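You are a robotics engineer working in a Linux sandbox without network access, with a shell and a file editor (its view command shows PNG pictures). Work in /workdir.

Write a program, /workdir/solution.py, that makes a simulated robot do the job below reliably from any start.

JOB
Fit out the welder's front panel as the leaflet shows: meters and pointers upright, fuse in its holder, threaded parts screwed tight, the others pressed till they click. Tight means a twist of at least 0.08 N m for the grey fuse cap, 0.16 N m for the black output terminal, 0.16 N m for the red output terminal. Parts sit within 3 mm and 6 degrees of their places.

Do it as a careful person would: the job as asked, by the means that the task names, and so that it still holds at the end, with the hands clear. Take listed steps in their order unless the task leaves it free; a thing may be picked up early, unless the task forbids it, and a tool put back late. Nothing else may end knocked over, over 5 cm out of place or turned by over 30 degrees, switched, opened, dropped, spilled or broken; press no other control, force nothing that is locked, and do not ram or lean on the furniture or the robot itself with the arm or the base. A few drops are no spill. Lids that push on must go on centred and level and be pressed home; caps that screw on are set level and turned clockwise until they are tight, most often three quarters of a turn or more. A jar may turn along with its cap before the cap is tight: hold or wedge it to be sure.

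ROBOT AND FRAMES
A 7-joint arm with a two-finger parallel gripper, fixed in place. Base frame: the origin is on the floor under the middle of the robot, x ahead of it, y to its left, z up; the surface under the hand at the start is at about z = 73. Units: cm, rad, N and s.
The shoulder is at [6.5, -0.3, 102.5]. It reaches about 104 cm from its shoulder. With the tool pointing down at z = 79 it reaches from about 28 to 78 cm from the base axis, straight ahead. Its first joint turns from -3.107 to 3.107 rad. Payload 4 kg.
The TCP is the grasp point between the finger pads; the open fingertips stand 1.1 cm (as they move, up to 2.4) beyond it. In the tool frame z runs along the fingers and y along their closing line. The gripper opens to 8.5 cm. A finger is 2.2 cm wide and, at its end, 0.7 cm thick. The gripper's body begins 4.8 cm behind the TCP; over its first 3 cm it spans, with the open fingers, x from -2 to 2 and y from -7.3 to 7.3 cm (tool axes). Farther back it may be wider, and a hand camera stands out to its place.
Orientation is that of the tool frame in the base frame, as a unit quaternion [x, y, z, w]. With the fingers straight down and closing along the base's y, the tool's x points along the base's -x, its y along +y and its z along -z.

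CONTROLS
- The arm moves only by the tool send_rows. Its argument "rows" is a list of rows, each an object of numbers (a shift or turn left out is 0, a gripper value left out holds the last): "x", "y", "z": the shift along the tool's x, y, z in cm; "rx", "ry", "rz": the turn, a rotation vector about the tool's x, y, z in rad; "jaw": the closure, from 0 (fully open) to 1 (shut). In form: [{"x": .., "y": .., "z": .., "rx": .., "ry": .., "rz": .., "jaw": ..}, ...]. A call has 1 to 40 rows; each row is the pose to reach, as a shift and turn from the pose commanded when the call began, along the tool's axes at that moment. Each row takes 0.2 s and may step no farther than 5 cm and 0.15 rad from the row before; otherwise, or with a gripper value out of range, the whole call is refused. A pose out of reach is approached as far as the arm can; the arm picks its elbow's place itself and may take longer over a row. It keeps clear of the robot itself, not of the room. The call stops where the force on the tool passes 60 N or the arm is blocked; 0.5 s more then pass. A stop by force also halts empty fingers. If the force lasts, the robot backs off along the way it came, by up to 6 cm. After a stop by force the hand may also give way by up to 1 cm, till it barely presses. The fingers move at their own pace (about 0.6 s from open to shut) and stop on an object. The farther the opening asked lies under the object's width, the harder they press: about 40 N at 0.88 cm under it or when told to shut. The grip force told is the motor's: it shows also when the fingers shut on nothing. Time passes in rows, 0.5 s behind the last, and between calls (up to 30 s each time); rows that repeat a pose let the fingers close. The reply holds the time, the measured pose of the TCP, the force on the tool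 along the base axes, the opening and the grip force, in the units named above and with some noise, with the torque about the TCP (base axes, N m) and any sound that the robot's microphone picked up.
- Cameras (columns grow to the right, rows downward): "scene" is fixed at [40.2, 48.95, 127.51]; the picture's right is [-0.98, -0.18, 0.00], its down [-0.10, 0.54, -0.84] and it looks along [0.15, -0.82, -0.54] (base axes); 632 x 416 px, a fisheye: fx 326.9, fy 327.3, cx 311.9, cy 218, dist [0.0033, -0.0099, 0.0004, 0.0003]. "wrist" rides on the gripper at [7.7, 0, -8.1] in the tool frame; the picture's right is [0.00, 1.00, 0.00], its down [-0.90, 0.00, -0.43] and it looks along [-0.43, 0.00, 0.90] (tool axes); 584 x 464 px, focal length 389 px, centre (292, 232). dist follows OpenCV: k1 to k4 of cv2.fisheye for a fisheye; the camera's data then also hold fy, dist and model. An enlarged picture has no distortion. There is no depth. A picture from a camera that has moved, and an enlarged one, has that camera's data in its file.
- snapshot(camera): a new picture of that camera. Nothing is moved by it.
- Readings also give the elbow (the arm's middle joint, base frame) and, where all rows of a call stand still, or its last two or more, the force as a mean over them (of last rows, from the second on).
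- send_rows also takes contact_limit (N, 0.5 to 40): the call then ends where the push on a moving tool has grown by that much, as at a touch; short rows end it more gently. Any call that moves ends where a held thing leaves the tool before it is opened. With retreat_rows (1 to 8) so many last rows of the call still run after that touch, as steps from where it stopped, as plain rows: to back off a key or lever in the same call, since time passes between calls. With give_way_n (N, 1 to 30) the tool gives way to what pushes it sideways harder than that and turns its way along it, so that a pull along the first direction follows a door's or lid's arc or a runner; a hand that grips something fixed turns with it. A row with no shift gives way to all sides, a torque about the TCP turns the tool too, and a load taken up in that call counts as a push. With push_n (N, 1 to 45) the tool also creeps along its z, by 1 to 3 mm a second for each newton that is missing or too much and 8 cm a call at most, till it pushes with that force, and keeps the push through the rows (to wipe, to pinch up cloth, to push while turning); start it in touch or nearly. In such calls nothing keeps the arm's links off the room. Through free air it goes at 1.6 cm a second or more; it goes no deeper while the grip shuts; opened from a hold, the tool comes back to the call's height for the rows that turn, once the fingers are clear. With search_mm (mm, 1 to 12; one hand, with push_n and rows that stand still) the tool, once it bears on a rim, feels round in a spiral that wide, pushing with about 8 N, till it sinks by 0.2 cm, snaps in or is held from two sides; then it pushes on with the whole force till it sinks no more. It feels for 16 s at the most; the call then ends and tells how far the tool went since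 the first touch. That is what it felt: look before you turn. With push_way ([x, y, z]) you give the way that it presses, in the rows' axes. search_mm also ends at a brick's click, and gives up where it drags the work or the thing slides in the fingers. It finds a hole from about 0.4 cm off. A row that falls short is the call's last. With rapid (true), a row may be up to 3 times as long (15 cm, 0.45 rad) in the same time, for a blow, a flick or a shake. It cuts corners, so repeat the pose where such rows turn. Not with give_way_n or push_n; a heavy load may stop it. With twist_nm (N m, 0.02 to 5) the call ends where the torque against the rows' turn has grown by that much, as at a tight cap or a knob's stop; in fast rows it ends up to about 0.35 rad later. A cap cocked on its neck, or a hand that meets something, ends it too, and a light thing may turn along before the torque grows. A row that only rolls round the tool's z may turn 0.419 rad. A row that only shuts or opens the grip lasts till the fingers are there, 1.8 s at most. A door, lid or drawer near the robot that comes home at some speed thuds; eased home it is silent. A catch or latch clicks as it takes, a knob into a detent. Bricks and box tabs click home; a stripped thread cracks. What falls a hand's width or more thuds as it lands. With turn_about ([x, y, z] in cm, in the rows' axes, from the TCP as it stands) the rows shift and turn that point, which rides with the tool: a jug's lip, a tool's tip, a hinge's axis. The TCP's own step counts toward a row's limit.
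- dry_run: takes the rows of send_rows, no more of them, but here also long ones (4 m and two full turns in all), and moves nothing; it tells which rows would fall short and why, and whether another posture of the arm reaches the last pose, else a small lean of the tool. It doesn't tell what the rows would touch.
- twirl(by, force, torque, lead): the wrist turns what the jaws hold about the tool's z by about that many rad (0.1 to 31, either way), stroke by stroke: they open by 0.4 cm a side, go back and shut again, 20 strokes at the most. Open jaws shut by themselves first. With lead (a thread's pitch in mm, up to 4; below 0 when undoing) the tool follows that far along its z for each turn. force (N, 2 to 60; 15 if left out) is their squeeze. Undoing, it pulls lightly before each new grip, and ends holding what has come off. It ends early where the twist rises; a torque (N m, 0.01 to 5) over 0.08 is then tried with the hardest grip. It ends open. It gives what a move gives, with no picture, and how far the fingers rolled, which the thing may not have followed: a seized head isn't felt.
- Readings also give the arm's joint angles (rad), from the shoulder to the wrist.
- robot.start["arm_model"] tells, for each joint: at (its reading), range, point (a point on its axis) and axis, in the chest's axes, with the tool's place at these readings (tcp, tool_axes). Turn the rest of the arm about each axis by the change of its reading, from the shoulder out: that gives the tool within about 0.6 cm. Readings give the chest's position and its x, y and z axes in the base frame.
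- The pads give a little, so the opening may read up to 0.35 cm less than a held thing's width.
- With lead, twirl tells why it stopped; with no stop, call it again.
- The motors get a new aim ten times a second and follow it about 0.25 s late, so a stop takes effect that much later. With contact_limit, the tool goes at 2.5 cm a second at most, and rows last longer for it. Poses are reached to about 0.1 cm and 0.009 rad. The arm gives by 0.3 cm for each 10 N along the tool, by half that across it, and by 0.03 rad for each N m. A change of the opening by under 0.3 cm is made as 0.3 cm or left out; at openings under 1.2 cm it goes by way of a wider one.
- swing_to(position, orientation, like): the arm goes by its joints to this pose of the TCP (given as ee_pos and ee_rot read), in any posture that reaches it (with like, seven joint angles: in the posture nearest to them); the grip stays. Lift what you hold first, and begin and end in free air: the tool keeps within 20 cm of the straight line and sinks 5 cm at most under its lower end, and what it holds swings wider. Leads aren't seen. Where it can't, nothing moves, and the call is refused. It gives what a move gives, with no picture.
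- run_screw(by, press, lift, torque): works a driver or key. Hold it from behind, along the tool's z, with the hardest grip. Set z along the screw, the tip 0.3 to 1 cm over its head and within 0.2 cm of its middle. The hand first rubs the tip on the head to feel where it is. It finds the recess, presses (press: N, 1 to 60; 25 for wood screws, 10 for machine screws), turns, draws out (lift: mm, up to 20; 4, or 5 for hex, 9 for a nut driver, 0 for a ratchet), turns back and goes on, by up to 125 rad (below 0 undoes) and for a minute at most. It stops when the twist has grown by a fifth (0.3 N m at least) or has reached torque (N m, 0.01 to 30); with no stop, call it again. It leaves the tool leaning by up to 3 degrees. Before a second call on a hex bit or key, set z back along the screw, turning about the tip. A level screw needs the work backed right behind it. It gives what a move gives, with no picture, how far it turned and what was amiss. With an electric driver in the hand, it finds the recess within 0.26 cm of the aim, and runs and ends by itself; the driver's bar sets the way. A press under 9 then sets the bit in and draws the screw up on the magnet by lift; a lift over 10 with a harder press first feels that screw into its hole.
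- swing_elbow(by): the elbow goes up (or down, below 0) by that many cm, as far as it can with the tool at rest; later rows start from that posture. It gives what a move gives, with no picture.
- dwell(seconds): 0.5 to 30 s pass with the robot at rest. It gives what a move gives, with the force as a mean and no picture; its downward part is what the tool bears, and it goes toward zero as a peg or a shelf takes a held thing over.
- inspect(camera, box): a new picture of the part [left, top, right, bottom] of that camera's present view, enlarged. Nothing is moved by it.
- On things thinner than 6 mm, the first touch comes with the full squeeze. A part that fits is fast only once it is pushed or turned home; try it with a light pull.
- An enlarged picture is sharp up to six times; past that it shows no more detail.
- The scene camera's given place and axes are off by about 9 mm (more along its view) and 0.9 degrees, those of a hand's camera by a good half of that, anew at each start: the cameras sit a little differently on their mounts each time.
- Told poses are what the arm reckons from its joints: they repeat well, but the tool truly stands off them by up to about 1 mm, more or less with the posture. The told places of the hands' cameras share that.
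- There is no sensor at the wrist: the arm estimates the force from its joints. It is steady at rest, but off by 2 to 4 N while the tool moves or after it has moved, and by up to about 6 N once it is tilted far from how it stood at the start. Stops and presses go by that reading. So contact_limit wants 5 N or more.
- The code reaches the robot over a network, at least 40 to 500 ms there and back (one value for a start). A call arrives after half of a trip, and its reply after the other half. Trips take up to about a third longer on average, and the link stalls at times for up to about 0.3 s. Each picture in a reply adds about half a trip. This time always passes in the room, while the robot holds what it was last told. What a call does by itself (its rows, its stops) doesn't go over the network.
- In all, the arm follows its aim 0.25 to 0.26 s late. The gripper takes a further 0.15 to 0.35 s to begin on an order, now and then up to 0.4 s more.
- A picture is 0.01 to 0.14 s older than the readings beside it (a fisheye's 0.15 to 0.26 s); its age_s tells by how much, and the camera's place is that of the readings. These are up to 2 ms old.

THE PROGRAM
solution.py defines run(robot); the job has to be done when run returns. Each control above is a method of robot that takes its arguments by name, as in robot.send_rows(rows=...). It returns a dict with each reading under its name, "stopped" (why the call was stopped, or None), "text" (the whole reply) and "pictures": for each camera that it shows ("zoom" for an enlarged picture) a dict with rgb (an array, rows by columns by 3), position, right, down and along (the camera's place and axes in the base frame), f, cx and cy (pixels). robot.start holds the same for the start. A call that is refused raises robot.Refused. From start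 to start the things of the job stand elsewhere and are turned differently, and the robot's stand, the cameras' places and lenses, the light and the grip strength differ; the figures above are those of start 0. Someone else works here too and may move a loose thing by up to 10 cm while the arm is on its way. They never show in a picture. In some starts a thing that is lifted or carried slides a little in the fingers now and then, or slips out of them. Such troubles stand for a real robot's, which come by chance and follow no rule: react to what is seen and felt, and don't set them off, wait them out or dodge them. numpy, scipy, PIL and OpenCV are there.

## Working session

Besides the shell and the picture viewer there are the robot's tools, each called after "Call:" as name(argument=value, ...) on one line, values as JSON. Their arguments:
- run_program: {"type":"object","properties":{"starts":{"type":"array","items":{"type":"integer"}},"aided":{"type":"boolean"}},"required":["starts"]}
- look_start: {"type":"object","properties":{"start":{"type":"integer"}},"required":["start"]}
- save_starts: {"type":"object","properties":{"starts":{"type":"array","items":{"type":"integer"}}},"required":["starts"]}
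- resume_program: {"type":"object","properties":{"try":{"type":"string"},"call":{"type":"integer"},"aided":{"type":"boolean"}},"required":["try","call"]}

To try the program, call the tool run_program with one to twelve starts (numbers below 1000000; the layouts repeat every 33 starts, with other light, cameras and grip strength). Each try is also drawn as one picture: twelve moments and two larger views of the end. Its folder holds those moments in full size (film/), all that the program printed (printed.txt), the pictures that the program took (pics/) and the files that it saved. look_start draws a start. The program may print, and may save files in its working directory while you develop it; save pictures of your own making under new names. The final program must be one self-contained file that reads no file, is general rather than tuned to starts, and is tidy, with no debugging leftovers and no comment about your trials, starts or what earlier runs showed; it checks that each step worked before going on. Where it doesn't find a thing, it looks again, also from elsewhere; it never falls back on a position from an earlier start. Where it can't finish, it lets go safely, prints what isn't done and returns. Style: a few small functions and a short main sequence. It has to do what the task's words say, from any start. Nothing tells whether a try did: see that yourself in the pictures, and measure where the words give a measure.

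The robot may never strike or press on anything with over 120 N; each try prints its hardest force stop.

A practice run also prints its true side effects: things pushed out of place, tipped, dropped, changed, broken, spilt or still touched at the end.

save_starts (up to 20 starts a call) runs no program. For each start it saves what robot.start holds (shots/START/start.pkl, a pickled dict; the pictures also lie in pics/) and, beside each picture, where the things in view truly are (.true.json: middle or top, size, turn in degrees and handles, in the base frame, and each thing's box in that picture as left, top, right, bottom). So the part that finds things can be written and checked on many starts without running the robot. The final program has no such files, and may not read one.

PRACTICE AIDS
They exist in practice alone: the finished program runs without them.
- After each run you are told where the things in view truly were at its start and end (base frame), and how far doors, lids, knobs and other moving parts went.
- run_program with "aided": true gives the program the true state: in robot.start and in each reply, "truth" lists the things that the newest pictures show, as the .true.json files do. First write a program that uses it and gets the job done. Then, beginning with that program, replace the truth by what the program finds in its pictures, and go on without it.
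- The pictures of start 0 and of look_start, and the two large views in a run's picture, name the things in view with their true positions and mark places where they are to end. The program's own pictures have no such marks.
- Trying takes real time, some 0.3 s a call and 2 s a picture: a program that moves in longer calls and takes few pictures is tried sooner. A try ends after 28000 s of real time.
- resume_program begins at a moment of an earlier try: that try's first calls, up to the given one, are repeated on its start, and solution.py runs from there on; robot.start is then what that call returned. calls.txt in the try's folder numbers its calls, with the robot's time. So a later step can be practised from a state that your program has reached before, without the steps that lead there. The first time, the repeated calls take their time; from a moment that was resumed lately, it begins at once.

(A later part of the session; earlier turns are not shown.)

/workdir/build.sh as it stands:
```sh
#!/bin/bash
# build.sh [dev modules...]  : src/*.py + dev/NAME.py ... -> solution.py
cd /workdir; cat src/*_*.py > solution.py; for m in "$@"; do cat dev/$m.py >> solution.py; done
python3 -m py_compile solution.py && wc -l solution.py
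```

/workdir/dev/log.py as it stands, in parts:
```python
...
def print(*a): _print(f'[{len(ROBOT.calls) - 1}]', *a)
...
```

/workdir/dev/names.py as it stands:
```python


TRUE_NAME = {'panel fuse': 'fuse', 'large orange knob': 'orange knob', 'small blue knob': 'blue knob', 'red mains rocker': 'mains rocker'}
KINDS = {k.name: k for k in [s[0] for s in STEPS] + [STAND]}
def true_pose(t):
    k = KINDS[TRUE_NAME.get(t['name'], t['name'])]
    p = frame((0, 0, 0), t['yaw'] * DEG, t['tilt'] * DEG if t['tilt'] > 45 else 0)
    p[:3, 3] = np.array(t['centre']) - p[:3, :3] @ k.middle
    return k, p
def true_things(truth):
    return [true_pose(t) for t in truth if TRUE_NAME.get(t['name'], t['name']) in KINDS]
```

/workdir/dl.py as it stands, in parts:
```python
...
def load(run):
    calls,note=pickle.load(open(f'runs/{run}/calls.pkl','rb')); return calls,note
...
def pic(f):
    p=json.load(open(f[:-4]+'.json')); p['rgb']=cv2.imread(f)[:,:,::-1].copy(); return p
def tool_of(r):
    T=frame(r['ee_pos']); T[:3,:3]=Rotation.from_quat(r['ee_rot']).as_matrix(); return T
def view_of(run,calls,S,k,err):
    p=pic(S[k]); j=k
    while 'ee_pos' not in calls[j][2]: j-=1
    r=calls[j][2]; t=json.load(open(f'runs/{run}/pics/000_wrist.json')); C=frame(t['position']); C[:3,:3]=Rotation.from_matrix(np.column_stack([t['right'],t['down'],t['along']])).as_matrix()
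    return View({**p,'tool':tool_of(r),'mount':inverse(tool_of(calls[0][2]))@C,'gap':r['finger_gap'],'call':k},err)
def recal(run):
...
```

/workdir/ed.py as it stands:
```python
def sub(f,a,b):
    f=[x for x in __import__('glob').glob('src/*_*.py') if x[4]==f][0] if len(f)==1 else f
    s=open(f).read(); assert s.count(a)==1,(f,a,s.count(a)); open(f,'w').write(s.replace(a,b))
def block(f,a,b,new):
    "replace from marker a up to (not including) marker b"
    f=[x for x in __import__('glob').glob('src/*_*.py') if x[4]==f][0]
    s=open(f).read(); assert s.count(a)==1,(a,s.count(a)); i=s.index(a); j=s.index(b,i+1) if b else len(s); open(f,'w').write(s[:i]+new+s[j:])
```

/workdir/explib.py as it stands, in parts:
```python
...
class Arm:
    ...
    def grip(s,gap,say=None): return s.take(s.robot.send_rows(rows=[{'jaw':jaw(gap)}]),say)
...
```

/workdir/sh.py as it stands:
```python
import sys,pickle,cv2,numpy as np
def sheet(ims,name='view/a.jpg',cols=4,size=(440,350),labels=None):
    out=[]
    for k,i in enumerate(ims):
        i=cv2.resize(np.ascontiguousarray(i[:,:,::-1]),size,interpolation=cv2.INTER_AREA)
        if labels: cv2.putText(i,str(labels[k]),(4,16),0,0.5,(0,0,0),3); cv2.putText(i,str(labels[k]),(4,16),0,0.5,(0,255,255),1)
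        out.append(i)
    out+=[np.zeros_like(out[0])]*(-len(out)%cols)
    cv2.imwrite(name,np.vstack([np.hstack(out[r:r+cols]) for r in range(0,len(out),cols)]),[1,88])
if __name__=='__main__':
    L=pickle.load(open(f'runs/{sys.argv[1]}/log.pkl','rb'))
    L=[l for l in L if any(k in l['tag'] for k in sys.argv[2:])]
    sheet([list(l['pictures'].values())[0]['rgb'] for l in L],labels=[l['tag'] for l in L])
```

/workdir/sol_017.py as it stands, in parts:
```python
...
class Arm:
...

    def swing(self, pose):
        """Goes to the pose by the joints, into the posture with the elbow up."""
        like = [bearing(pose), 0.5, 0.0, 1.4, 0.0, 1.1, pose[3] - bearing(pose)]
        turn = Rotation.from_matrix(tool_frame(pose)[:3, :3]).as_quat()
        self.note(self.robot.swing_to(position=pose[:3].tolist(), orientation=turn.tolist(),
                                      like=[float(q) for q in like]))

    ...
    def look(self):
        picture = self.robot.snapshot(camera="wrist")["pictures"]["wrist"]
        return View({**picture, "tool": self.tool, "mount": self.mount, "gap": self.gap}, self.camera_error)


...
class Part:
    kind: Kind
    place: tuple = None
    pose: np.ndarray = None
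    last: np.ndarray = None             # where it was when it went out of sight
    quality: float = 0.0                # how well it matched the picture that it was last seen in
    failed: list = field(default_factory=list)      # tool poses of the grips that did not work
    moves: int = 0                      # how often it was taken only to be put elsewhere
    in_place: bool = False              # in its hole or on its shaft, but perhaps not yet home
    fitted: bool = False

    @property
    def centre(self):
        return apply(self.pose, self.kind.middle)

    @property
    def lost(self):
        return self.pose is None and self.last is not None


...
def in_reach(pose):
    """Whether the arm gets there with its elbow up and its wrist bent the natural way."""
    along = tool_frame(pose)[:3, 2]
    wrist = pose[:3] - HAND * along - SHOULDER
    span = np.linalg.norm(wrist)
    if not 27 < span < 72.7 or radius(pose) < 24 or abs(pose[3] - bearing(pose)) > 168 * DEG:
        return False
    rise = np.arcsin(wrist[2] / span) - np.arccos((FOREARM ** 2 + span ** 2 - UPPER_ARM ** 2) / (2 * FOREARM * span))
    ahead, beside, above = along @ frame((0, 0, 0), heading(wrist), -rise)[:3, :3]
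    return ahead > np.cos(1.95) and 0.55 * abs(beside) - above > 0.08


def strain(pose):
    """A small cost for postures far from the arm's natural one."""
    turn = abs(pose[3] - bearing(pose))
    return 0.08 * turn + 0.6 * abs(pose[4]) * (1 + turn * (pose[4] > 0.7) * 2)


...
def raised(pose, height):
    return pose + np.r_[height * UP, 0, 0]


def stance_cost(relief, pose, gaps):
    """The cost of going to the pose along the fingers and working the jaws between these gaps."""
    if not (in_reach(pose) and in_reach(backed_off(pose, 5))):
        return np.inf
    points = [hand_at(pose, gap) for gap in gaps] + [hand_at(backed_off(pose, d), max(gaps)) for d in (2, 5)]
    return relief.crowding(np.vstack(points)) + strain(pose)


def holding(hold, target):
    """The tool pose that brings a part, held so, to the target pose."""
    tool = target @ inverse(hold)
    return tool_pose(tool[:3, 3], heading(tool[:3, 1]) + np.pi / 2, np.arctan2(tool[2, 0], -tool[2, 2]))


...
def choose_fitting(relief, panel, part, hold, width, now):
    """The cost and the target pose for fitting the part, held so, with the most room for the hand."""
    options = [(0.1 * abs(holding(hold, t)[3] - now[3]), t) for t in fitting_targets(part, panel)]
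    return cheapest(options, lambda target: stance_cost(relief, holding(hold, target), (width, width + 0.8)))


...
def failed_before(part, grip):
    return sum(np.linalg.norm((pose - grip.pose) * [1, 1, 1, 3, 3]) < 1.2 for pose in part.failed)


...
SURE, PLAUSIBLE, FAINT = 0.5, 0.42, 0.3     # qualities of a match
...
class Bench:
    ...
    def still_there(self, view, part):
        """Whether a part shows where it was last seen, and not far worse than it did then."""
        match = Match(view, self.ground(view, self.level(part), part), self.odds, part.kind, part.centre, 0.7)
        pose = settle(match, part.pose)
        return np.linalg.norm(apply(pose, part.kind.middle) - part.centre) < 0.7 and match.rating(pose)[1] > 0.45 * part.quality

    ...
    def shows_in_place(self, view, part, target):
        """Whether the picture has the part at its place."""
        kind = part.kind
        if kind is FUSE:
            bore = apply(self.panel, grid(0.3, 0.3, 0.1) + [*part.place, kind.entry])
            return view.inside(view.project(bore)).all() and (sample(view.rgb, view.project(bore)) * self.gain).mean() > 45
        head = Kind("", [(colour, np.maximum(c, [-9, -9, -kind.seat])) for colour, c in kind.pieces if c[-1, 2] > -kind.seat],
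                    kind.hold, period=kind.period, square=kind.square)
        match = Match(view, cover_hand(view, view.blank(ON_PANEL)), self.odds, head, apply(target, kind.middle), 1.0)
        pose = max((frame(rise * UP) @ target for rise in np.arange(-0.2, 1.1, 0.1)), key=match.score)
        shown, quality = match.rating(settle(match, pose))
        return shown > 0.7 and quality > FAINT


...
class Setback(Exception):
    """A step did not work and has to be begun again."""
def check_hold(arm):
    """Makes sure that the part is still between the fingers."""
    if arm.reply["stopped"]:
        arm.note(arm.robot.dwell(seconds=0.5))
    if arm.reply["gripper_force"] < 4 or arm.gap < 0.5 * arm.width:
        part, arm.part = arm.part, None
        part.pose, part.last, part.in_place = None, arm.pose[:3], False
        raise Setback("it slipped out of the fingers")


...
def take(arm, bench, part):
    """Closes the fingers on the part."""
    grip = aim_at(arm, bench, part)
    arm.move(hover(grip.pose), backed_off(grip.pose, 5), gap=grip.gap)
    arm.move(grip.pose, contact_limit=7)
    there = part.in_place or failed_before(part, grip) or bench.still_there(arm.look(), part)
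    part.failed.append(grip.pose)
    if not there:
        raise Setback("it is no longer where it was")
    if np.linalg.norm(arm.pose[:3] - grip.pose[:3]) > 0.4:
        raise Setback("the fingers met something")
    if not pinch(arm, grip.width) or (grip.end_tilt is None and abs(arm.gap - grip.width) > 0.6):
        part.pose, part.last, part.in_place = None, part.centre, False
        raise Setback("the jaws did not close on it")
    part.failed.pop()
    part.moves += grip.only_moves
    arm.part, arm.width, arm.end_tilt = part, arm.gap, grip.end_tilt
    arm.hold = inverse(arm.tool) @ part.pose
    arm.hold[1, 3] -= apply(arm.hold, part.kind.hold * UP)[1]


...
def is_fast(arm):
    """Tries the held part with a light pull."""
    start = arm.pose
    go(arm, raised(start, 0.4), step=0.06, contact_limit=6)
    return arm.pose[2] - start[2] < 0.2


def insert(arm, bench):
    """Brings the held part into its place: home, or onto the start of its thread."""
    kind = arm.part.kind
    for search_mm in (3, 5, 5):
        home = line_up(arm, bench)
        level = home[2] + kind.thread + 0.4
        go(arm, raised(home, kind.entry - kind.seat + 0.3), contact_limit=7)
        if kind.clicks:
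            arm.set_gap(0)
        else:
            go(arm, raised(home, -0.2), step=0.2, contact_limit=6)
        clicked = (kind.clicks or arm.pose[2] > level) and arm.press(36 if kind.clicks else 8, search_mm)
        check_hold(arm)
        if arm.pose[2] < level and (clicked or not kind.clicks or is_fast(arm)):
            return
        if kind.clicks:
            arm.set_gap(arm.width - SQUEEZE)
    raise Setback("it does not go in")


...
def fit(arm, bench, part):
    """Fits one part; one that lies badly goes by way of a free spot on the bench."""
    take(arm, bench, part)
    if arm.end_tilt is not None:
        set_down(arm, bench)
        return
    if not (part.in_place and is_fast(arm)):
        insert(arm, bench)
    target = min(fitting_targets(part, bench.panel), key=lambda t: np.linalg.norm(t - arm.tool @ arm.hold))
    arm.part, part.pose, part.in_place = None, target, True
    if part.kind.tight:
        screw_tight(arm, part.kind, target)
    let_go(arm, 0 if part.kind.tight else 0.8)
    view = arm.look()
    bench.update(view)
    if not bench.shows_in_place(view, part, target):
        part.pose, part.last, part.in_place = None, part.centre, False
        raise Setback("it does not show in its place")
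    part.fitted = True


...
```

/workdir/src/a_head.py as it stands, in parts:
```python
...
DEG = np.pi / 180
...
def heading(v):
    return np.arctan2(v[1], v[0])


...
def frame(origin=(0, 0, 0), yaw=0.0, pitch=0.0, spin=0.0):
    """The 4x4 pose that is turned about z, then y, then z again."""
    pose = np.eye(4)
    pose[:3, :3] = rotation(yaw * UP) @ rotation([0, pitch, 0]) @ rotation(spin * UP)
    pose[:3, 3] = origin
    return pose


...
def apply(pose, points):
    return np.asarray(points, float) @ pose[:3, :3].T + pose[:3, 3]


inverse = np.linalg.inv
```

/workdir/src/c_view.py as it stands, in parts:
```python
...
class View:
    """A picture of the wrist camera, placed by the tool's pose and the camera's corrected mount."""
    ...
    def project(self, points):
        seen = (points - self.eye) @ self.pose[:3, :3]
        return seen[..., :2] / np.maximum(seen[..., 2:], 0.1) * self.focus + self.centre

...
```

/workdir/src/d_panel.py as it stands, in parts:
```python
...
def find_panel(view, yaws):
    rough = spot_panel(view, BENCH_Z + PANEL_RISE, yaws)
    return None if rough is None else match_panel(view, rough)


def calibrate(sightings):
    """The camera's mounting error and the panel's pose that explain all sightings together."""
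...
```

```bash
cd /workdir && export OMP_NUM_THREADS=1 && cat > t25.py <<'E'
from dl import *
np.set_printoptions(suppress=True,linewidth=170)
for run in sys.argv[1:]:
    calls,note,S,err,panel=recal(run); rows=[]
    for k in S:
        p=json.load(open(S[k][:-4]+'.json')); C=frame(p['position']); C[:3,:3]=Rotation.from_matrix(np.column_stack([p['right'],p['down'],p['along']])).as_matrix()
        rows.append((k,tool_of(calls[k-1][2]),C))
    A=np.vstack([np.hstack([T[:3,:3],np.eye(3)]) for _,T,C in rows]); y=np.concatenate([C[:3,3]-T[:3,3] for _,T,C in rows])
    x=np.linalg.lstsq(A,y,rcond=None)[0]
    v=view_of(run,calls,S,7,err); m=(inverse(v.tool)@v.pose)[:3,3]
    # calibration on the told poses less the offset
    V=[]
    for k,T,C in rows:
        if 'survey' in calls[k][3] and 'first' not in calls[k][3]:
            C=C.copy(); C[:3,3]-=x[3:]; V.append(View({**pic(S[k]),'tool':C,'mount':np.eye(4)},np.zeros(7)))
    sg=[(v,*f) for v in V for f in [find_panel(v,heading(panel[:3,0])+np.array([-2,0,2])*DEG)] if f]
    e2,p2=calibrate(sg)
    rs=np.concatenate([(View(v.picture,e2).project(apply(p2,pts))-px).ravel() for v,_,pts,px in sg])
    V1=[view_of(run,calls,S,k,err) for k in list(S)[1:] if 'survey' in calls[k][3]]; sg1=[(v,*f) for v in V1 for f in [find_panel(v,heading(panel[:3,0])+np.array([-2,0,2])*DEG)] if f]
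    rs1=np.concatenate([(v.project(apply(panel,pts))-px).ravel() for v,_,pts,px in sg1])
    print(run,'m',x[:3].round(2),'b',x[3:].round(2),'calibrated m',m.round(2),'| told-based err',e2.round(3),'res',rs.std().round(2),rs1.std().round(2),'panel',p2[:3,3].round(2),panel[:3,3].round(2))
E
python t25.py 017_start3 017_start7 017_start22 017_start29 013_start11 016_start22
```

```text
017_start3 m [ 7.69 -0.   -8.15] b [-0.19 -0.01  0.02] calibrated m [ 7.25 -0.17 -7.23] | told-based err [-0.086  0.046  1.01  -0.008 -0.004  0.003  0.   ] res 0.24 0.25 panel [ 48.1  -30.36  77.01] [ 48.1  -30.37  76.96]
017_start7 m [ 7.69  0.   -8.16] b [-0.08  0.17  0.01] calibrated m [ 7.71 -0.25 -8.21] | told-based err [-0.252  0.022 -0.081 -0.    -0.002  0.008 -0.   ] res 0.21 0.28 panel [55.48  2.49 76.93] [55.44  2.52 76.92]
017_start22 m [ 7.69  0.   -8.16] b [-0.19 -0.    0.01] calibrated m [ 7.55  0.22 -8.61] | told-based err [ 0.125  0.421 -0.386 -0.001 -0.003  0.001 -0.   ] res 0.22 0.23 panel [62.19 16.32 77.01] [62.24 16.3  76.97]Traceback (most recent call last):
  File "/workdir/t25.py", line 10, in <module>
    v=view_of(run,calls,S,7,err); m=(inverse(v.tool)@v.pose)[:3,3]
  File "/workdir/dl.py", line 16, in view_of
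    p=pic(S[k]); j=k
          ~^^^
KeyError: 7
```

```bash
cd /workdir && python - <<'E'
from ed import *
sub('j',"        arm.robot.dwell(seconds=0.5)\n","        arm.wait()\n")
sub('i',"        arm.note(arm.robot.dwell(seconds=0.5))\n","        arm.wait()\n")
sub('b','''    def swing(self, pose):''','''    def wait(self):
        self.note(self.robot.dwell(seconds=0.5), self.aim)

    def swing(self, pose):''')
sub('f',"> 168 * DEG","> 170 * DEG")
sub('f','''    return 0.08 * turn + 0.6''','''    return 0.08 * turn + 2.5 * (turn > 160 * DEG) + 0.6''')
sub('f',"stance_cost(relief, holding(hold, target), (width, width + 0.8)))","stance_cost(relief, raised(holding(hold, target), 0.25), (width, width + 0.8)))")
sub('h',"> 0.45 * part.quality","> 0.35 * part.quality")
sub('h',"return shown > 0.7 and quality > FAINT","return shown > 0.7 and quality > 0.25")
sub('i','''    there = part.in_place or failed_before(part, grip) or bench.still_there(arm.look(), part)
    part.failed.append(grip.pose)
    if not there:
        raise Setback("it is no longer where it was")
''','''    part.doubted = not (part.in_place or part.doubted or bench.still_there(arm.look(), part))
    if part.doubted:
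        raise Setback("it does not show between the fingers")
    part.failed.append(grip.pose)
''')
sub('e','''    in_place: bool = False ''','''    doubted: bool = False               # not made out between the fingers at the last try
    in_place: bool = False ''')
sub('i','''        if arm.pose[2] < level and (clicked or not kind.clicks or is_fast(arm)):''','''        if clicked or (arm.pose[2] < level and (not kind.clicks or is_fast(arm))):''')
sub('i','''    if not (part.in_place and is_fast(arm)):
        insert(arm, bench)
''','''    fast = part.in_place and is_fast(arm)
    if not fast:
        insert(arm, bench)
''')
sub('i',"    if not bench.shows_in_place(view, part, target):\n        part.pose","    if not (fast or bench.shows_in_place(view, part, target)):\n        part.pose")
E
sed -i 's/^def print(\*a): .*/def print(*a): _print(f"[{len(ROBOT.calls) - 1}]", *a)/' dev/log.py
./build.sh log
```

```text
1419 solution.py
```

Call:
run_program(starts=[0,2,4,5,6,8,9,10], aided=true)

```text
start 0: the program ran to its end; ended at 889 s after 342 calls; force stops 0; side effects: none; picture: runs/018_start0/film.png
truly, at the start (base frame, cm): panel fuse middle [31.5, 3.6, 74.9], turned -153.0 degrees; square ammeter middle [50.1, 43.7, 74.5], turned -155.0 degrees; round voltmeter middle [50.9, -6.0, 74.5], turned -25.0 degrees; green pilot light middle [33.4, -11.6, 74.1], turned 49.0 degrees; yellow pilot light middle [46.1, 30.1, 74.1], turned 85.0 degrees; red pilot light middle [32.0, 37.9, 74.1], turned 169.0 degrees; large orange knob middle [40.5, -14.2, 74.0], turned 166.0 degrees; small blue knob middle [34.3, -2.7, 74.0], turned 161.0 degrees; small blue knob middle [40.1, -6.9, 74.0], turned 20.0 degrees; red mains rocker middle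 [43.4, 52.6, 74.5], turned -163.0 degrees; remote receptacle middle [50.7, 27.7, 74.3], turned 118.0 degrees; grey fuse cap middle [49.6, -13.1, 74.3], turned 118.0 degrees; black output terminal middle [60.1, 53.0, 74.6], turned -54.0 degrees; red output terminal middle [32.5, 15.0, 74.6], turned 35.0 degrees; fuse stand middle [37.0, 32.5, 73.8], turned -90.0 degrees
truly, at the end (base frame, cm): square ammeter middle [59.7, 17.1, 76.7], turned -90.0 degrees; round voltmeter middle [59.7, 7.9, 76.7], turned -89.0 degrees; green pilot light middle [54.9, 17.1, 77.2], turned -172.0 degrees; yellow pilot light middle [54.9, 12.5, 77.2], turned -128.0 degrees; red pilot light middle [54.9, 7.9, 77.2], turned 173.0 degrees; large orange knob middle [49.3, 12.5, 78.2], turned -90.0 degrees; small blue knob middle [49.3, 19.3, 78.2], turned -90.0 degrees; small blue knob middle [49.3, 5.7, 78.2], turned -88.0 degrees; red mains rocker middle [44.3, 18.9, 76.9], turned -89.0 degrees; remote receptacle middle [44.3, 6.1, 76.9], turned 44.0 degrees; grey fuse cap middle [44.1, 12.5, 78.3], turned 119.0 degrees; black output terminal middle [39.4, 17.5, 77.0], turned 75.0 degrees; red output terminal middle [39.4, 7.5, 77.0], turned 95.0 degrees; fuse stand middle [37.0, 32.5, 73.8], turned -90.0 degrees; panel leaflet middle [81.9, 12.3, 86.3], turned -106.0 degrees
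[342] real 564 cpu 69

start 2: the program ran to its end; ended at 1004 s after 380 calls; force stops 0; side effects: none; picture: runs/018_start2/film.png
truly, at the start (base frame, cm): square ammeter middle [51.7, 39.2, 74.5], turned -61.0 degrees; round voltmeter middle [52.2, -17.9, 74.5], turned 62.0 degrees; green pilot light middle [63.1, -16.6, 74.1], turned 64.0 degrees; yellow pilot light middle [71.4, 46.9, 74.1], turned -70.0 degrees; red pilot light middle [60.3, 26.6, 74.1], turned 25.0 degrees; large orange knob middle [61.8, -8.9, 74.0], turned -94.0 degrees; small blue knob middle [44.2, -13.1, 74.0], turned 150.0 degrees; small blue knob middle [39.8, -18.6, 74.0], turned -77.0 degrees; red mains rocker middle [37.4, 8.4, 74.5], turned -114.0 degrees; remote receptacle middle [53.4, 52.6, 74.3], turned -31.0 degrees; grey fuse cap middle [50.5, -9.9, 74.3], turned -51.0 degrees; black output terminal middle [67.6, 34.0, 74.6], turned 103.0 degrees; red output terminal middle [51.6, -2.5, 74.6], turned -168.0 degrees
truly, at the end (base frame, cm): square ammeter middle [64.7, 17.1, 76.7], turned -90.0 degrees; round voltmeter middle [64.7, 7.9, 76.7], turned -90.0 degrees; green pilot light middle [59.9, 17.1, 77.2], turned 173.0 degrees; yellow pilot light middle [59.9, 12.5, 77.3], turned -169.0 degrees; red pilot light middle [59.9, 7.9, 77.2], turned 158.0 degrees; large orange knob middle [54.3, 12.5, 78.2], turned -90.0 degrees; small blue knob middle [54.3, 5.7, 78.2], turned -92.0 degrees; small blue knob middle [54.3, 19.3, 78.2], turned -90.0 degrees; red mains rocker middle [49.3, 18.9, 76.9], turned 90.0 degrees; remote receptacle middle [49.3, 6.1, 76.9], turned -33.0 degrees; grey fuse cap middle [49.1, 12.5, 78.3], turned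 -50.0 degrees; black output terminal middle [44.4, 17.5, 77.0], turned 75.0 degrees; red output terminal middle [44.4, 7.5, 77.0], turned -167.0 degrees; panel leaflet middle [86.8, 2.4, 86.3], turned -80.0 degrees; fuse stand middle [42.0, 32.5, 73.8], turned -90.0 degrees
[380] real 642 cpu 78

start 4: the program ran to its end; ended at 981 s after 364 calls; force stops 0; side effects: none; picture: runs/018_start4/film.png
truly, at the start (base frame, cm): panel fuse middle [51.7, 27.8, 74.9], turned 78.0 degrees; square ammeter middle [58.5, 39.5, 74.5], turned 4.0 degrees; round voltmeter middle [51.9, -2.6, 74.5], turned -85.0 degrees; green pilot light middle [75.4, -15.6, 74.1], turned -131.0 degrees; yellow pilot light middle [81.1, 45.0, 74.1], turned 157.0 degrees; red pilot light middle [49.0, 48.2, 74.1], turned -39.0 degrees; large orange knob middle [52.8, -10.4, 74.0], turned 80.0 degrees; small blue knob middle [62.0, -15.2, 74.0], turned -46.0 degrees; small blue knob middle [41.8, 13.3, 74.0], turned -62.0 degrees; red mains rocker middle [60.9, 31.1, 74.5], turned -48.0 degrees; remote receptacle middle [55.1, 31.7, 74.3], turned -77.0 degrees; grey fuse cap middle [47.1, -9.3, 74.3], turned 145.0 degrees; black output terminal middle [49.8, 42.5, 74.6], turned -171.0 degrees; red output terminal middle [60.0, -6.0, 74.6], turned -137.0 degrees
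truly, at the end (base frame, cm): square ammeter middle [69.7, 17.1, 76.7], turned -90.0 degrees; round voltmeter middle [69.7, 7.9, 76.7], turned -89.0 degrees; green pilot light middle [64.9, 17.1, 77.2], turned -179.0 degrees; yellow pilot light middle [64.9, 12.5, 77.2], turned -171.0 degrees; red pilot light middle [64.9, 7.9, 77.2], turned 172.0 degrees; large orange knob middle [59.3, 12.5, 78.2], turned -89.0 degrees; small blue knob middle [59.3, 19.3, 78.2], turned -87.0 degrees; small blue knob middle [59.3, 5.7, 78.2], turned -89.0 degrees; red mains rocker middle [54.3, 18.9, 76.9], turned -89.0 degrees; remote receptacle middle [54.3, 6.1, 76.9], turned -76.0 degrees; grey fuse cap middle [54.1, 12.5, 78.3], turned 147.0 degrees; black output terminal middle [49.4, 17.5, 77.0], turned -170.0 degrees; red output terminal middle [49.4, 7.5, 77.0], turned -151.0 degrees; fuse stand middle [47.0, 32.5, 73.8], turned -90.0 degrees; panel leaflet middle [93.1, 9.0, 86.3], turned -103.0 degrees
[364] real 623 cpu 84

start 5: the program ran to its end; ended at 922 s after 342 calls; force stops 0; side effects: none; picture: runs/018_start5/film.png
truly, at the start (base frame, cm): panel fuse middle [38.1, 42.9, 74.9], turned 46.0 degrees; square ammeter middle [20.2, 56.2, 74.5], turned -4.0 degrees; round voltmeter middle [69.1, 22.9, 74.5], turned 77.0 degrees; green pilot light middle [73.9, 12.2, 74.1], turned 179.0 degrees; yellow pilot light middle [29.5, 39.1, 74.1], turned -17.0 degrees; red pilot light middle [32.6, 22.0, 74.1], turned 158.0 degrees; large orange knob middle [53.1, 12.6, 74.0], turned -118.0 degrees; small blue knob middle [37.8, 14.2, 74.0], turned -93.0 degrees; small blue knob middle [66.8, 13.8, 74.0], turned 150.0 degrees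; red mains rocker middle [24.3, 45.2, 74.5], turned 122.0 degrees; remote receptacle middle [20.4, 42.3, 74.3], turned -141.0 degrees; grey fuse cap middle [60.5, 17.2, 74.3], turned -109.0 degrees; black output terminal middle [42.5, 63.1, 74.6], turned -79.0 degrees; red output terminal middle [58.7, 7.8, 74.6], turned -83.0 degrees; fuse stand middle [24.4, 35.0, 73.8], turned -45.0 degrees
truly, at the end (base frame, cm): square ammeter middle [51.3, 40.2, 76.7], turned -45.0 degrees; round voltmeter middle [57.8, 33.7, 76.7], turned -44.0 degrees; green pilot light middle [47.9, 36.8, 77.2], turned -97.0 degrees; yellow pilot light middle [51.2, 33.5, 77.2], turned -102.0 degrees; red pilot light middle [54.4, 30.3, 77.2], turned -101.0 degrees; large orange knob middle [53.1, 12.6, 74.0], turned -118.0 degrees; small blue knob middle [37.8, 14.2, 74.0], turned -93.0 degrees; small blue knob middle [66.8, 13.8, 74.0], turned 150.0 degrees; remote receptacle middle [48.2, 21.5, 76.9], turned -142.0 degrees; grey fuse cap middle [43.6, 25.9, 78.3], turned -106.0 degrees; black output terminal middle [36.7, 26.1, 77.0], turned -92.0 degrees; red output terminal middle [43.8, 19.0, 77.0], turned -53.0 degrees; fuse stand middle [24.4, 35.0, 73.8], turned -45.0 degrees; panel leaflet middle [72.6, 45.2, 86.3], turned -51.0 degrees
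[128] square ammeter: it does not show between the fingers
[320] mains rocker: the hand did not get through
[322] mains rocker: the hand did not get through
[324] mains rocker: the hand did not get through
[326] mains rocker: the hand did not get through
[328] mains rocker: the hand did not get through
[330] mains rocker: the hand did not get through
[332] mains rocker: the hand did not get through
[334] mains rocker: the hand did not get through
[336] mains rocker: the hand did not get through
[338] mains rocker: the hand did not get through
[340] mains rocker: the hand did not get through
[342] mains rocker: the hand did not get through
[342] Not fitted: mains rocker, blue knob, orange knob, blue knob
[342] real 555 cpu 80

start 6: the program ran to its end; ended at 728 s after 269 calls; force stops 0; side effects: none; picture: runs/018_start6/film.png
truly, at the start (base frame, cm): panel fuse middle [48.2, 24.0, 74.9], turned 120.0 degrees; square ammeter middle [70.4, 38.2, 74.5], turned 73.0 degrees; round voltmeter middle [67.8, -9.6, 74.5], turned 158.0 degrees; green pilot light middle [61.4, 0.2, 74.1], turned -155.0 degrees; yellow pilot light middle [80.8, 35.5, 74.1], turned 116.0 degrees; red pilot light middle [64.1, 31.3, 74.1], turned -62.0 degrees; large orange knob middle [53.5, -6.5, 74.0], turned -92.0 degrees; small blue knob middle [53.9, 0.4, 74.0], turned 79.0 degrees; small blue knob middle [69.0, 3.2, 74.0], turned 129.0 degrees; red mains rocker middle [54.8, 47.9, 74.5], turned 157.0 degrees; remote receptacle middle [59.3, 37.0, 74.3], turned 129.0 degrees; grey fuse cap middle [45.0, 9.4, 74.3], turned 107.0 degrees; black output terminal middle [46.4, 17.5, 74.6], turned 106.0 degrees; red output terminal middle [48.3, 3.4, 74.6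], turned 102.0 degrees
truly, at the end (base frame, cm): square ammeter middle [47.9, 45.0, 74.5], turned 137.0 degrees; red mains rocker middle [54.8, 47.9, 74.5], turned 157.0 degrees; remote receptacle middle [59.3, 37.0, 74.3], turned 129.0 degrees; grey fuse cap middle [59.1, 17.5, 78.3], turned 109.0 degrees; black output terminal middle [54.4, 22.5, 77.0], turned 92.0 degrees; red output terminal middle [54.4, 12.5, 77.0], turned 133.0 degrees; fuse stand middle [52.0, 37.5, 73.8], turned -90.0 degrees
[269] Not fitted: square ammeter, round voltmeter, green pilot light, yellow pilot light, red pilot light, remote receptacle, mains rocker, blue knob, orange knob, blue knob
[269] real 476 cpu 84

start 8: the program ran to its end; ended at 946 s after 397 calls; force stops 0; side effects: none; picture: runs/018_start8/film.png
truly, at the start (base frame, cm): panel fuse middle [53.2, 26.4, 74.9], turned 134.0 degrees; square ammeter middle [66.4, 34.3, 74.5], turned -136.0 degrees; round voltmeter middle [64.6, -13.9, 74.5], turned 105.0 degrees; green pilot light middle [56.9, -7.1, 74.1], turned -94.0 degrees; yellow pilot light middle [69.4, 21.0, 74.1], turned -33.0 degrees; red pilot light middle [63.0, 25.8, 74.1], turned -55.0 degrees; large orange knob middle [55.4, -18.2, 74.0], turned 149.0 degrees; small blue knob middle [48.5, -9.7, 74.0], turned 126.0 degrees; small blue knob middle [38.7, -16.9, 74.0], turned -88.0 degrees; red mains rocker middle [37.0, 11.6, 74.5], turned -71.0 degrees; remote receptacle middle [53.4, 20.5, 74.3], turned 150.0 degrees; grey fuse cap middle [47.0, -16.3, 74.3], turned -27.0 degrees; black output terminal middle [45.4, 37.0, 74.6], turned -93.0 degrees; red output terminal middle [39.1, 5.1, 74.6], turned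 -112.0 degrees; fuse stand middle [42.0, 27.5, 73.8], turned -90.0 degrees
truly, at the end (base frame, cm): square ammeter middle [64.7, 12.1, 76.7], turned -90.0 degrees; round voltmeter middle [64.7, 2.9, 76.7], turned -89.0 degrees; green pilot light middle [59.9, 12.1, 77.2], turned 169.0 degrees; yellow pilot light middle [59.9, 7.5, 77.2], turned 170.0 degrees; red pilot light middle [59.9, 2.9, 77.2], turned -158.0 degrees; large orange knob middle [54.3, 7.5, 78.2], turned -92.0 degrees; small blue knob middle [54.3, 14.3, 78.2], turned -91.0 degrees; small blue knob middle [54.3, 0.7, 78.2], turned -90.0 degrees; red mains rocker middle [49.3, 13.9, 76.9], turned -89.0 degrees; remote receptacle middle [49.3, 1.1, 76.9], turned 59.0 degrees; grey fuse cap middle [49.1, 7.5, 78.3], turned -25.0 degrees; black output terminal middle [44.4, 12.5, 77.0], turned -130.0 degrees; red output terminal middle [44.4, 2.5, 77.0], turned -59.0 degrees; fuse stand middle [42.0, 27.5, 73.8], turned -90.0 degrees; panel leaflet middle [88.1, -0.7, 86.3], turned -97.0 degrees
[77] black output terminal: it slipped out of the fingers
[397] real 636 cpu 84

start 9: the program ran to its end; ended at 57 s after 34 calls; force stops 0; side effects: none; picture: runs/018_start9/film.png
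truly, at the start (base frame, cm): square ammeter middle [62.1, 41.6, 74.5], turned 157.0 degrees; round voltmeter middle [55.5, -12.5, 74.5], turned 44.0 degrees; green pilot light middle [63.2, -13.6, 74.1], turned -6.0 degrees; yellow pilot light middle [71.5, 29.4, 74.1], turned 43.0 degrees; red pilot light middle [75.3, 39.3, 74.1], turned -49.0 degrees; large orange knob middle [45.9, -19.8, 74.0], turned -85.0 degrees; small blue knob middle [47.1, -7.7, 74.0], turned -107.0 degrees; small blue knob middle [63.1, -9.0, 74.0], turned 74.0 degrees; red mains rocker middle [61.9, 33.9, 74.5], turned -100.0 degrees; remote receptacle middle [35.6, 13.8, 74.3], turned -129.0 degrees; grey fuse cap middle [51.6, -24.5, 74.3], turned -178.0 degrees; black output terminal middle [57.7, 25.4, 74.6], turned 169.0 degrees; red output terminal middle [71.6, -13.6, 74.6], turned 172.0 degrees
truly, at the end (base frame, cm): square ammeter middle [62.1, 41.6, 74.5], turned 157.0 degrees; round voltmeter middle [55.5, -12.5, 74.5], turned 44.0 degrees; yellow pilot light middle [71.5, 29.4, 74.1], turned 43.0 degrees; red pilot light middle [75.3, 39.3, 74.1], turned -49.0 degrees; large orange knob middle [45.9, -19.8, 74.0], turned -85.0 degrees; small blue knob middle [47.1, -7.7, 74.0], turned -107.0 degrees; small blue knob middle [63.1, -9.0, 74.0], turned 74.0 degrees; red mains rocker middle [61.9, 33.9, 74.5], turned -100.0 degrees; remote receptacle middle [35.6, 13.8, 74.3], turned -129.0 degrees; grey fuse cap middle [51.6, -24.5, 74.3], turned -178.0 degrees; black output terminal middle [57.7, 25.4, 74.6], turned 169.0 degrees; red output terminal middle [71.6, -13.6, 74.6], turned 172.0 degrees; fuse stand middle [42.0, 27.5, 73.8], turned -90.0 degrees; panel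 leaflet middle [87.6, 7.6, 86.3], turned -92.0 degrees
[34] list index out of range
[34] Not fitted: fuse, grey fuse cap, black output terminal, red output terminal, square ammeter, round voltmeter, green pilot light, yellow pilot light, red pilot light, remote receptacle, mains rocker, blue knob, orange knob, blue knob
[34] real 31 cpu 2

start 10: the program ran to its end; ended at 928 s after 382 calls; force stops 0; side effects: none; picture: runs/018_start10/film.png
truly, at the start (base frame, cm): panel fuse middle [46.9, 38.5, 74.9], turned 23.0 degrees; square ammeter middle [37.6, 34.5, 74.5], turned -18.0 degrees; round voltmeter middle [74.4, 16.7, 74.5], turned -60.0 degrees; green pilot light middle [71.1, -4.7, 74.1], turned -106.0 degrees; yellow pilot light middle [47.8, 55.3, 74.1], turned -68.0 degrees; red pilot light middle [48.5, 45.8, 74.1], turned -121.0 degrees; large orange knob middle [62.9, 7.7, 74.0], turned 125.0 degrees; small blue knob middle [63.3, -1.7, 74.0], turned -162.0 degrees; small blue knob middle [48.8, 2.9, 74.0], turned -33.0 degrees; red mains rocker middle [42.1, 48.8, 74.5], turned -147.0 degrees; remote receptacle middle [29.5, 38.9, 74.3], turned 58.0 degrees; grey fuse cap middle [69.1, 1.7, 74.3], turned 149.0 degrees; black output terminal middle [53.7, 49.5, 74.6], turned -123.0 degrees; red output terminal middle [45.3, 8.4, 74.6], turned -156.0 degrees; fuse stand middle [31.5, 27.9, 73.8], turned -45.0 degrees
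truly, at the end (base frame, cm): square ammeter middle [58.4, 33.1, 76.7], turned -45.0 degrees; round voltmeter middle [64.9, 26.6, 76.7], turned -44.0 degrees; green pilot light middle [55.0, 29.7, 77.2], turned -129.0 degrees; yellow pilot light middle [58.3, 26.5, 77.2], turned -169.0 degrees; red pilot light middle [61.5, 23.2, 77.2], turned -144.0 degrees; large orange knob middle [62.9, 7.7, 74.0], turned 125.0 degrees; small blue knob middle [63.3, -1.7, 74.0], turned -162.0 degrees; small blue knob middle [48.8, 2.9, 74.0], turned -33.0 degrees; red mains rocker middle [42.1, 48.8, 74.5], turned -147.0 degrees; remote receptacle middle [32.9, 36.1, 74.3], turned 1.0 degrees; grey fuse cap middle [50.6, 18.8, 78.3], turned 150.0 degrees; black output terminal middle [43.8, 19.0, 77.0], turned -122.0 degrees; red output terminal middle [50.8, 12.0, 77.0], turned -111.0 degrees; fuse stand middle [31.5, 27.9, 73.8], turned -45.0 degrees
[261] remote receptacle: it slipped out of the fingers
[270] remote receptacle: there is no free spot for it
[281] remote receptacle: there is no free spot for it
[292] remote receptacle: there is no free spot for it
[303] remote receptacle: there is no free spot for it
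[314] remote receptacle: there is no free spot for it
[325] remote receptacle: there is no free spot for it
[336] remote receptacle: there is no free spot for it
[347] remote receptacle: there is no free spot for it
[358] remote receptacle: there is no free spot for it
[370] remote receptacle: it slipped out of the fingers
[380] remote receptacle: the jaws did not close on it
[382] Not fitted: remote receptacle, mains rocker, blue knob, orange knob, blue knob
[382] real 592 cpu 94
```

```bash
cd /workdir; ls; wc -l src/*; cat src/a_head* src/b_arm* src/c_view*
```

```text
__pycache__
a.log
b.log
ba.py
build.sh
col.pkl
dev
dl.py
ed.py
explib.py
fix1.npy
hard.pkl
lab.py
pan.py
pan0.pkl
pics
q1.log
q1.pkl
q2.log
q2.pkl
q3.log
q3.pkl
runs
sh.py
sheet.py
shots
side.py
slides.py
sol_017.py
solution.py
src
start0
t1.py
t10.py
t11.py
t12.py
t13.py
t14.py
t15.py
t16.py
t17.py
t18.py
t19.py
t2.py
t20.py
t21.py
t22.py
t23.py
t24.py
t25.py
t3.py
t4.py
t5.py
t6.py
t7.py
t8.py
t9.py
tr.py
view
vis.py
   57 src/a_head.py
  121 src/b_arm.py
   57 src/c_view.py
   79 src/d_panel.py
  140 src/e_parts.py
  245 src/f_plan.py
  226 src/g_see.py
  133 src/h_bench.py
  237 src/i_work.py
   75 src/j_main.py
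 1370 total
"""Fits out the welder's front panel in the order of its leaflet.

Lengths are in cm and angles in radians. A tool pose is (x, y, z, yaw, tilt): yaw is the
heading of the tool's x (the camera's side), and a positive tilt leans the fingers that way.
A part's own frame has its foot at the origin, z along its axis and y along its pointer.
"""
from dataclasses import dataclass, field
from functools import lru_cache
from itertools import product

import cv2
import numpy as np
from scipy.fft import irfft2, next_fast_len, rfft2
from scipy.ndimage import gaussian_filter
from scipy.optimize import least_squares
from scipy.spatial.transform import Rotation

UP = np.array([0.0, 0.0, 1.0])
DEG = np.pi / 180


def wrap(angle, period=2 * np.pi):
    return (angle + period / 2) % period - period / 2


def unit(v):
    return v / np.maximum(np.linalg.norm(v, axis=-1, keepdims=True), 1e-9)


def heading(v):
    return np.arctan2(v[1], v[0])


def rotation(vector):
    return cv2.Rodrigues(np.asarray(vector, float))[0]


def frame(origin=(0, 0, 0), yaw=0.0, pitch=0.0, spin=0.0):
    """The 4x4 pose that is turned about z, then y, then z again."""
    pose = np.eye(4)
    pose[:3, :3] = rotation(yaw * UP) @ rotation([0, pitch, 0]) @ rotation(spin * UP)
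    pose[:3, 3] = origin
    return pose


def nudged(pose, change):
    """The pose after a shift and a turn (six numbers) along its own axes."""
    step = frame(change[:3])
    step[:3, :3] = rotation(change[3:6])
    return pose @ step


def apply(pose, points):
    return np.asarray(points, float) @ pose[:3, :3].T + pose[:3, 3]


inverse = np.linalg.inv


# ---------------------------------------------------------------- the arm

SHOULDER = np.array([6.0, 0.0, 102.5])
UPPER_ARM, FOREARM, HAND = 42.1, 31.4, 30.95
CAMERA = np.array([7.7, 0.0, -8.1])
CAMERA_LEAN = 25.5 * DEG
WIDEST = 8.5


def tool_frame(pose):
    return frame(pose[:3], pose[3], np.pi - pose[4], np.pi)


def bearing(point):
    return heading(np.asarray(point[:2]) - SHOULDER[:2])


def radius(point):
    return np.linalg.norm(np.asarray(point[:2]) - SHOULDER[:2])


def tip_length(gap):
    """How far the fingertips stand beyond the TCP at this opening."""
    return min(np.sqrt(5.71 ** 2 - (gap / 2 - 0.49) ** 2) - 3.25, 2.4)


def tool_pose(point, yaw, tilt=0.0):
    """A pose whose yaw lies within half a turn of the wrist's middle."""
    return np.r_[point[:3], bearing(point) + wrap(yaw - bearing(point)), tilt]


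def between(start, end, step=4.0):
    """Poses from start to end, each within one row's step of the last."""
    change = end - start
    count = max(np.linalg.norm(change[:3]) / step, np.abs(change[3:]).sum() / 0.13, 1)
    return np.linspace(start, end, int(np.ceil(count)) + 1)[1:]


class Arm:
    """Moves the tool, and keeps track of its commanded and its measured pose."""

    def __init__(self, robot):
        self.robot = robot
        self.camera_error = np.zeros(7)
        # What is held: the part, its pose in the tool, its width and the tilt at which it can be set down.
        self.part = self.hold = self.width = self.end_tilt = None
        self.note(robot.start)
        told = robot.start["pictures"]["wrist"]
        camera = frame(told["position"])
        camera[:3, :3] = Rotation.from_matrix(np.column_stack([told["right"], told["down"], told["along"]])).as_matrix()
        self.mount = inverse(self.tool) @ camera

    def note(self, reply, aimed=None):
        self.reply = reply
        self.gap = reply["finger_gap"]
        self.tool = frame(reply["ee_pos"])
        self.tool[:3, :3] = Rotation.from_quat(reply["ee_rot"]).as_matrix()
        self.aim = self.tool
        if aimed is not None and not reply["stopped"]:
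            miss = inverse(aimed) @ self.tool
            if np.linalg.norm(miss[:3, 3]) < 0.5:
                self.aim = nudged(aimed, 0.25 * self.twist(miss))
        near = bearing(self.tool[:3, 3]) + reply["joint angles"][4] + reply["joint angles"][6]
        yaw = near + wrap(heading(self.tool[:3, 1]) + np.pi / 2 - near)
        self.pose = np.r_[self.tool[:3, 3], yaw, np.arctan2(self.tool[2, 0], -self.tool[2, 2])]
        return reply

    @staticmethod
    def twist(pose):
        return np.r_[pose[:3, 3], Rotation.from_matrix(pose[:3, :3]).as_rotvec()]

    def follow(self, poses, gap=None, **options):
        """Runs through the poses; tells whether it got to the last."""
        for first in range(0, len(poses), 38):
            frames = [tool_frame(pose) for pose in poses[first:first + 38]]
            rows = [dict(zip(("x", "y", "z", "rx", "ry", "rz"), self.twist(inverse(self.aim) @ f).tolist()))
                    for f in frames]
            if gap is not None:
                rows[0]["jaw"] = 1 - min(gap / WIDEST, 1)
            if self.note(self.robot.send_rows(rows=rows, **options), frames[-1])["stopped"]:
                return False
        return np.linalg.norm(self.pose[:3] - poses[-1][:3]) < 0.6

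    def move(self, *goals, step=4.0, **options):
        starts = (self.pose,) + goals[:-1]
        return self.follow(np.vstack([between(a, b, step) for a, b in zip(starts, goals)]), **options)

    def set_gap(self, gap):
        self.note(self.robot.send_rows(rows=[{"jaw": 1 - min(gap / WIDEST, 1)}]), self.aim)

    def wait(self):
        self.note(self.robot.dwell(seconds=0.5), self.aim)

    def swing(self, pose):
        """Goes to the pose by the joints, into the posture with the elbow up."""
        like = [bearing(pose), 0.5, 0.0, 1.4, 0.0, 1.1, pose[3] - bearing(pose)]
        turn = Rotation.from_matrix(tool_frame(pose)[:3, :3]).as_quat()
        self.note(self.robot.swing_to(position=pose[:3].tolist(), orientation=turn.tolist(),
                                      like=[float(q) for q in like]))

    def raise_elbow(self):
        if abs(self.reply["joint angles"][2]) > 0.4:
            self.note(self.robot.swing_elbow(by=30), self.aim)

    def press(self, force, search):
        """Feels for the hole and pushes straight down; tells whether a catch was heard."""
        way = (-self.tool[2, :3]).tolist()
        return "snap" in self.note(self.robot.send_rows(rows=[{}] * 2, push_n=force, search_mm=search, push_way=way))["text"]

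    def look(self):
        picture = self.robot.snapshot(camera="wrist")["pictures"]["wrist"]
        return View({**picture, "tool": self.tool, "mount": self.mount, "gap": self.gap}, self.camera_error)


def viewpoint(target, distance, yaw, tilt=CAMERA_LEAN):
    """The tool pose from which the camera has the target in the middle of its picture."""
    along = np.array([-np.sin(CAMERA_LEAN), 0, np.cos(CAMERA_LEAN)])
    turn = tool_frame([0, 0, 0, yaw, tilt])[:3, :3]
    return tool_pose(target - turn @ (CAMERA + distance * along), yaw, tilt)


# ---------------------------------------------------------------- pictures

class View:
    """A picture of the wrist camera, placed by the tool's pose and the camera's corrected mount."""

    def __init__(self, picture, error):
        self.picture, self.rgb, self.tool = picture, picture["rgb"], picture["tool"]
        self.pose = nudged(self.tool @ picture["mount"], error)
        self.eye = self.pose[:3, 3]
        self.focus = picture["f"] * (1 + error[6])
        self.centre = np.array([picture["cx"], picture["cy"]]) - 0.5

    def project(self, points):
        seen = (points - self.eye) @ self.pose[:3, :3]
        return seen[..., :2] / np.maximum(seen[..., 2:], 0.1) * self.focus + self.centre

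    def depth(self, points):
        return (points - self.eye) @ self.pose[:3, 2]

    def rays(self, pixels):
        flat = (np.asarray(pixels, float) - self.centre) / self.focus
        return np.concatenate([flat, np.ones_like(flat[..., :1])], -1) @ self.pose[:3, :3].T

    def on_level(self, pixels, z):
        rays = self.rays(pixels)
        return self.eye + rays * (z - self.eye[2]) / np.minimum(rays[..., 2:], -1e-3)

    def cover(self, image, corners, value):
        """Paints a convex solid into the image, as far as it lies before the camera."""
        depth = self.depth(corners) - 1
        front = depth > 0
        share = depth[front, None] / (depth[front, None] - depth[~front])
        cuts = corners[front, None] + share[..., None] * (corners[~front] - corners[front, None])
        return fill(image, self.project(np.vstack([corners[front], cuts.reshape(-1, 3)])), value) if front.any() else image

    def blank(self, value=0):
        return np.full(self.rgb.shape[:2], value, np.uint8)

    def inside(self, pixels, margin=0):
        return ((pixels >= margin) & (pixels <= np.array(self.rgb.shape[1::-1]) - 1 - margin)).all(-1)


def fill(image, pixels, value, line=cv2.LINE_8):
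    return cv2.fillConvexPoly(image, cv2.convexHull(np.rint(pixels * 16).astype(np.int32)), value, line, 4)


def sample(image, pixels, border=cv2.BORDER_CONSTANT):
    """The image's values at a two-dimensional array of pixel places."""
    return cv2.remap(image, pixels.astype(np.float32), None, cv2.INTER_LINEAR, borderMode=border)


def grid(half_x, half_y, step):
    x, y = np.meshgrid(np.arange(-round(half_x / step), round(half_x / step) + 1) * step,
                       np.arange(-round(half_y / step), round(half_y / step) + 1) * step)
    return np.dstack([x, y, 0 * x])
```

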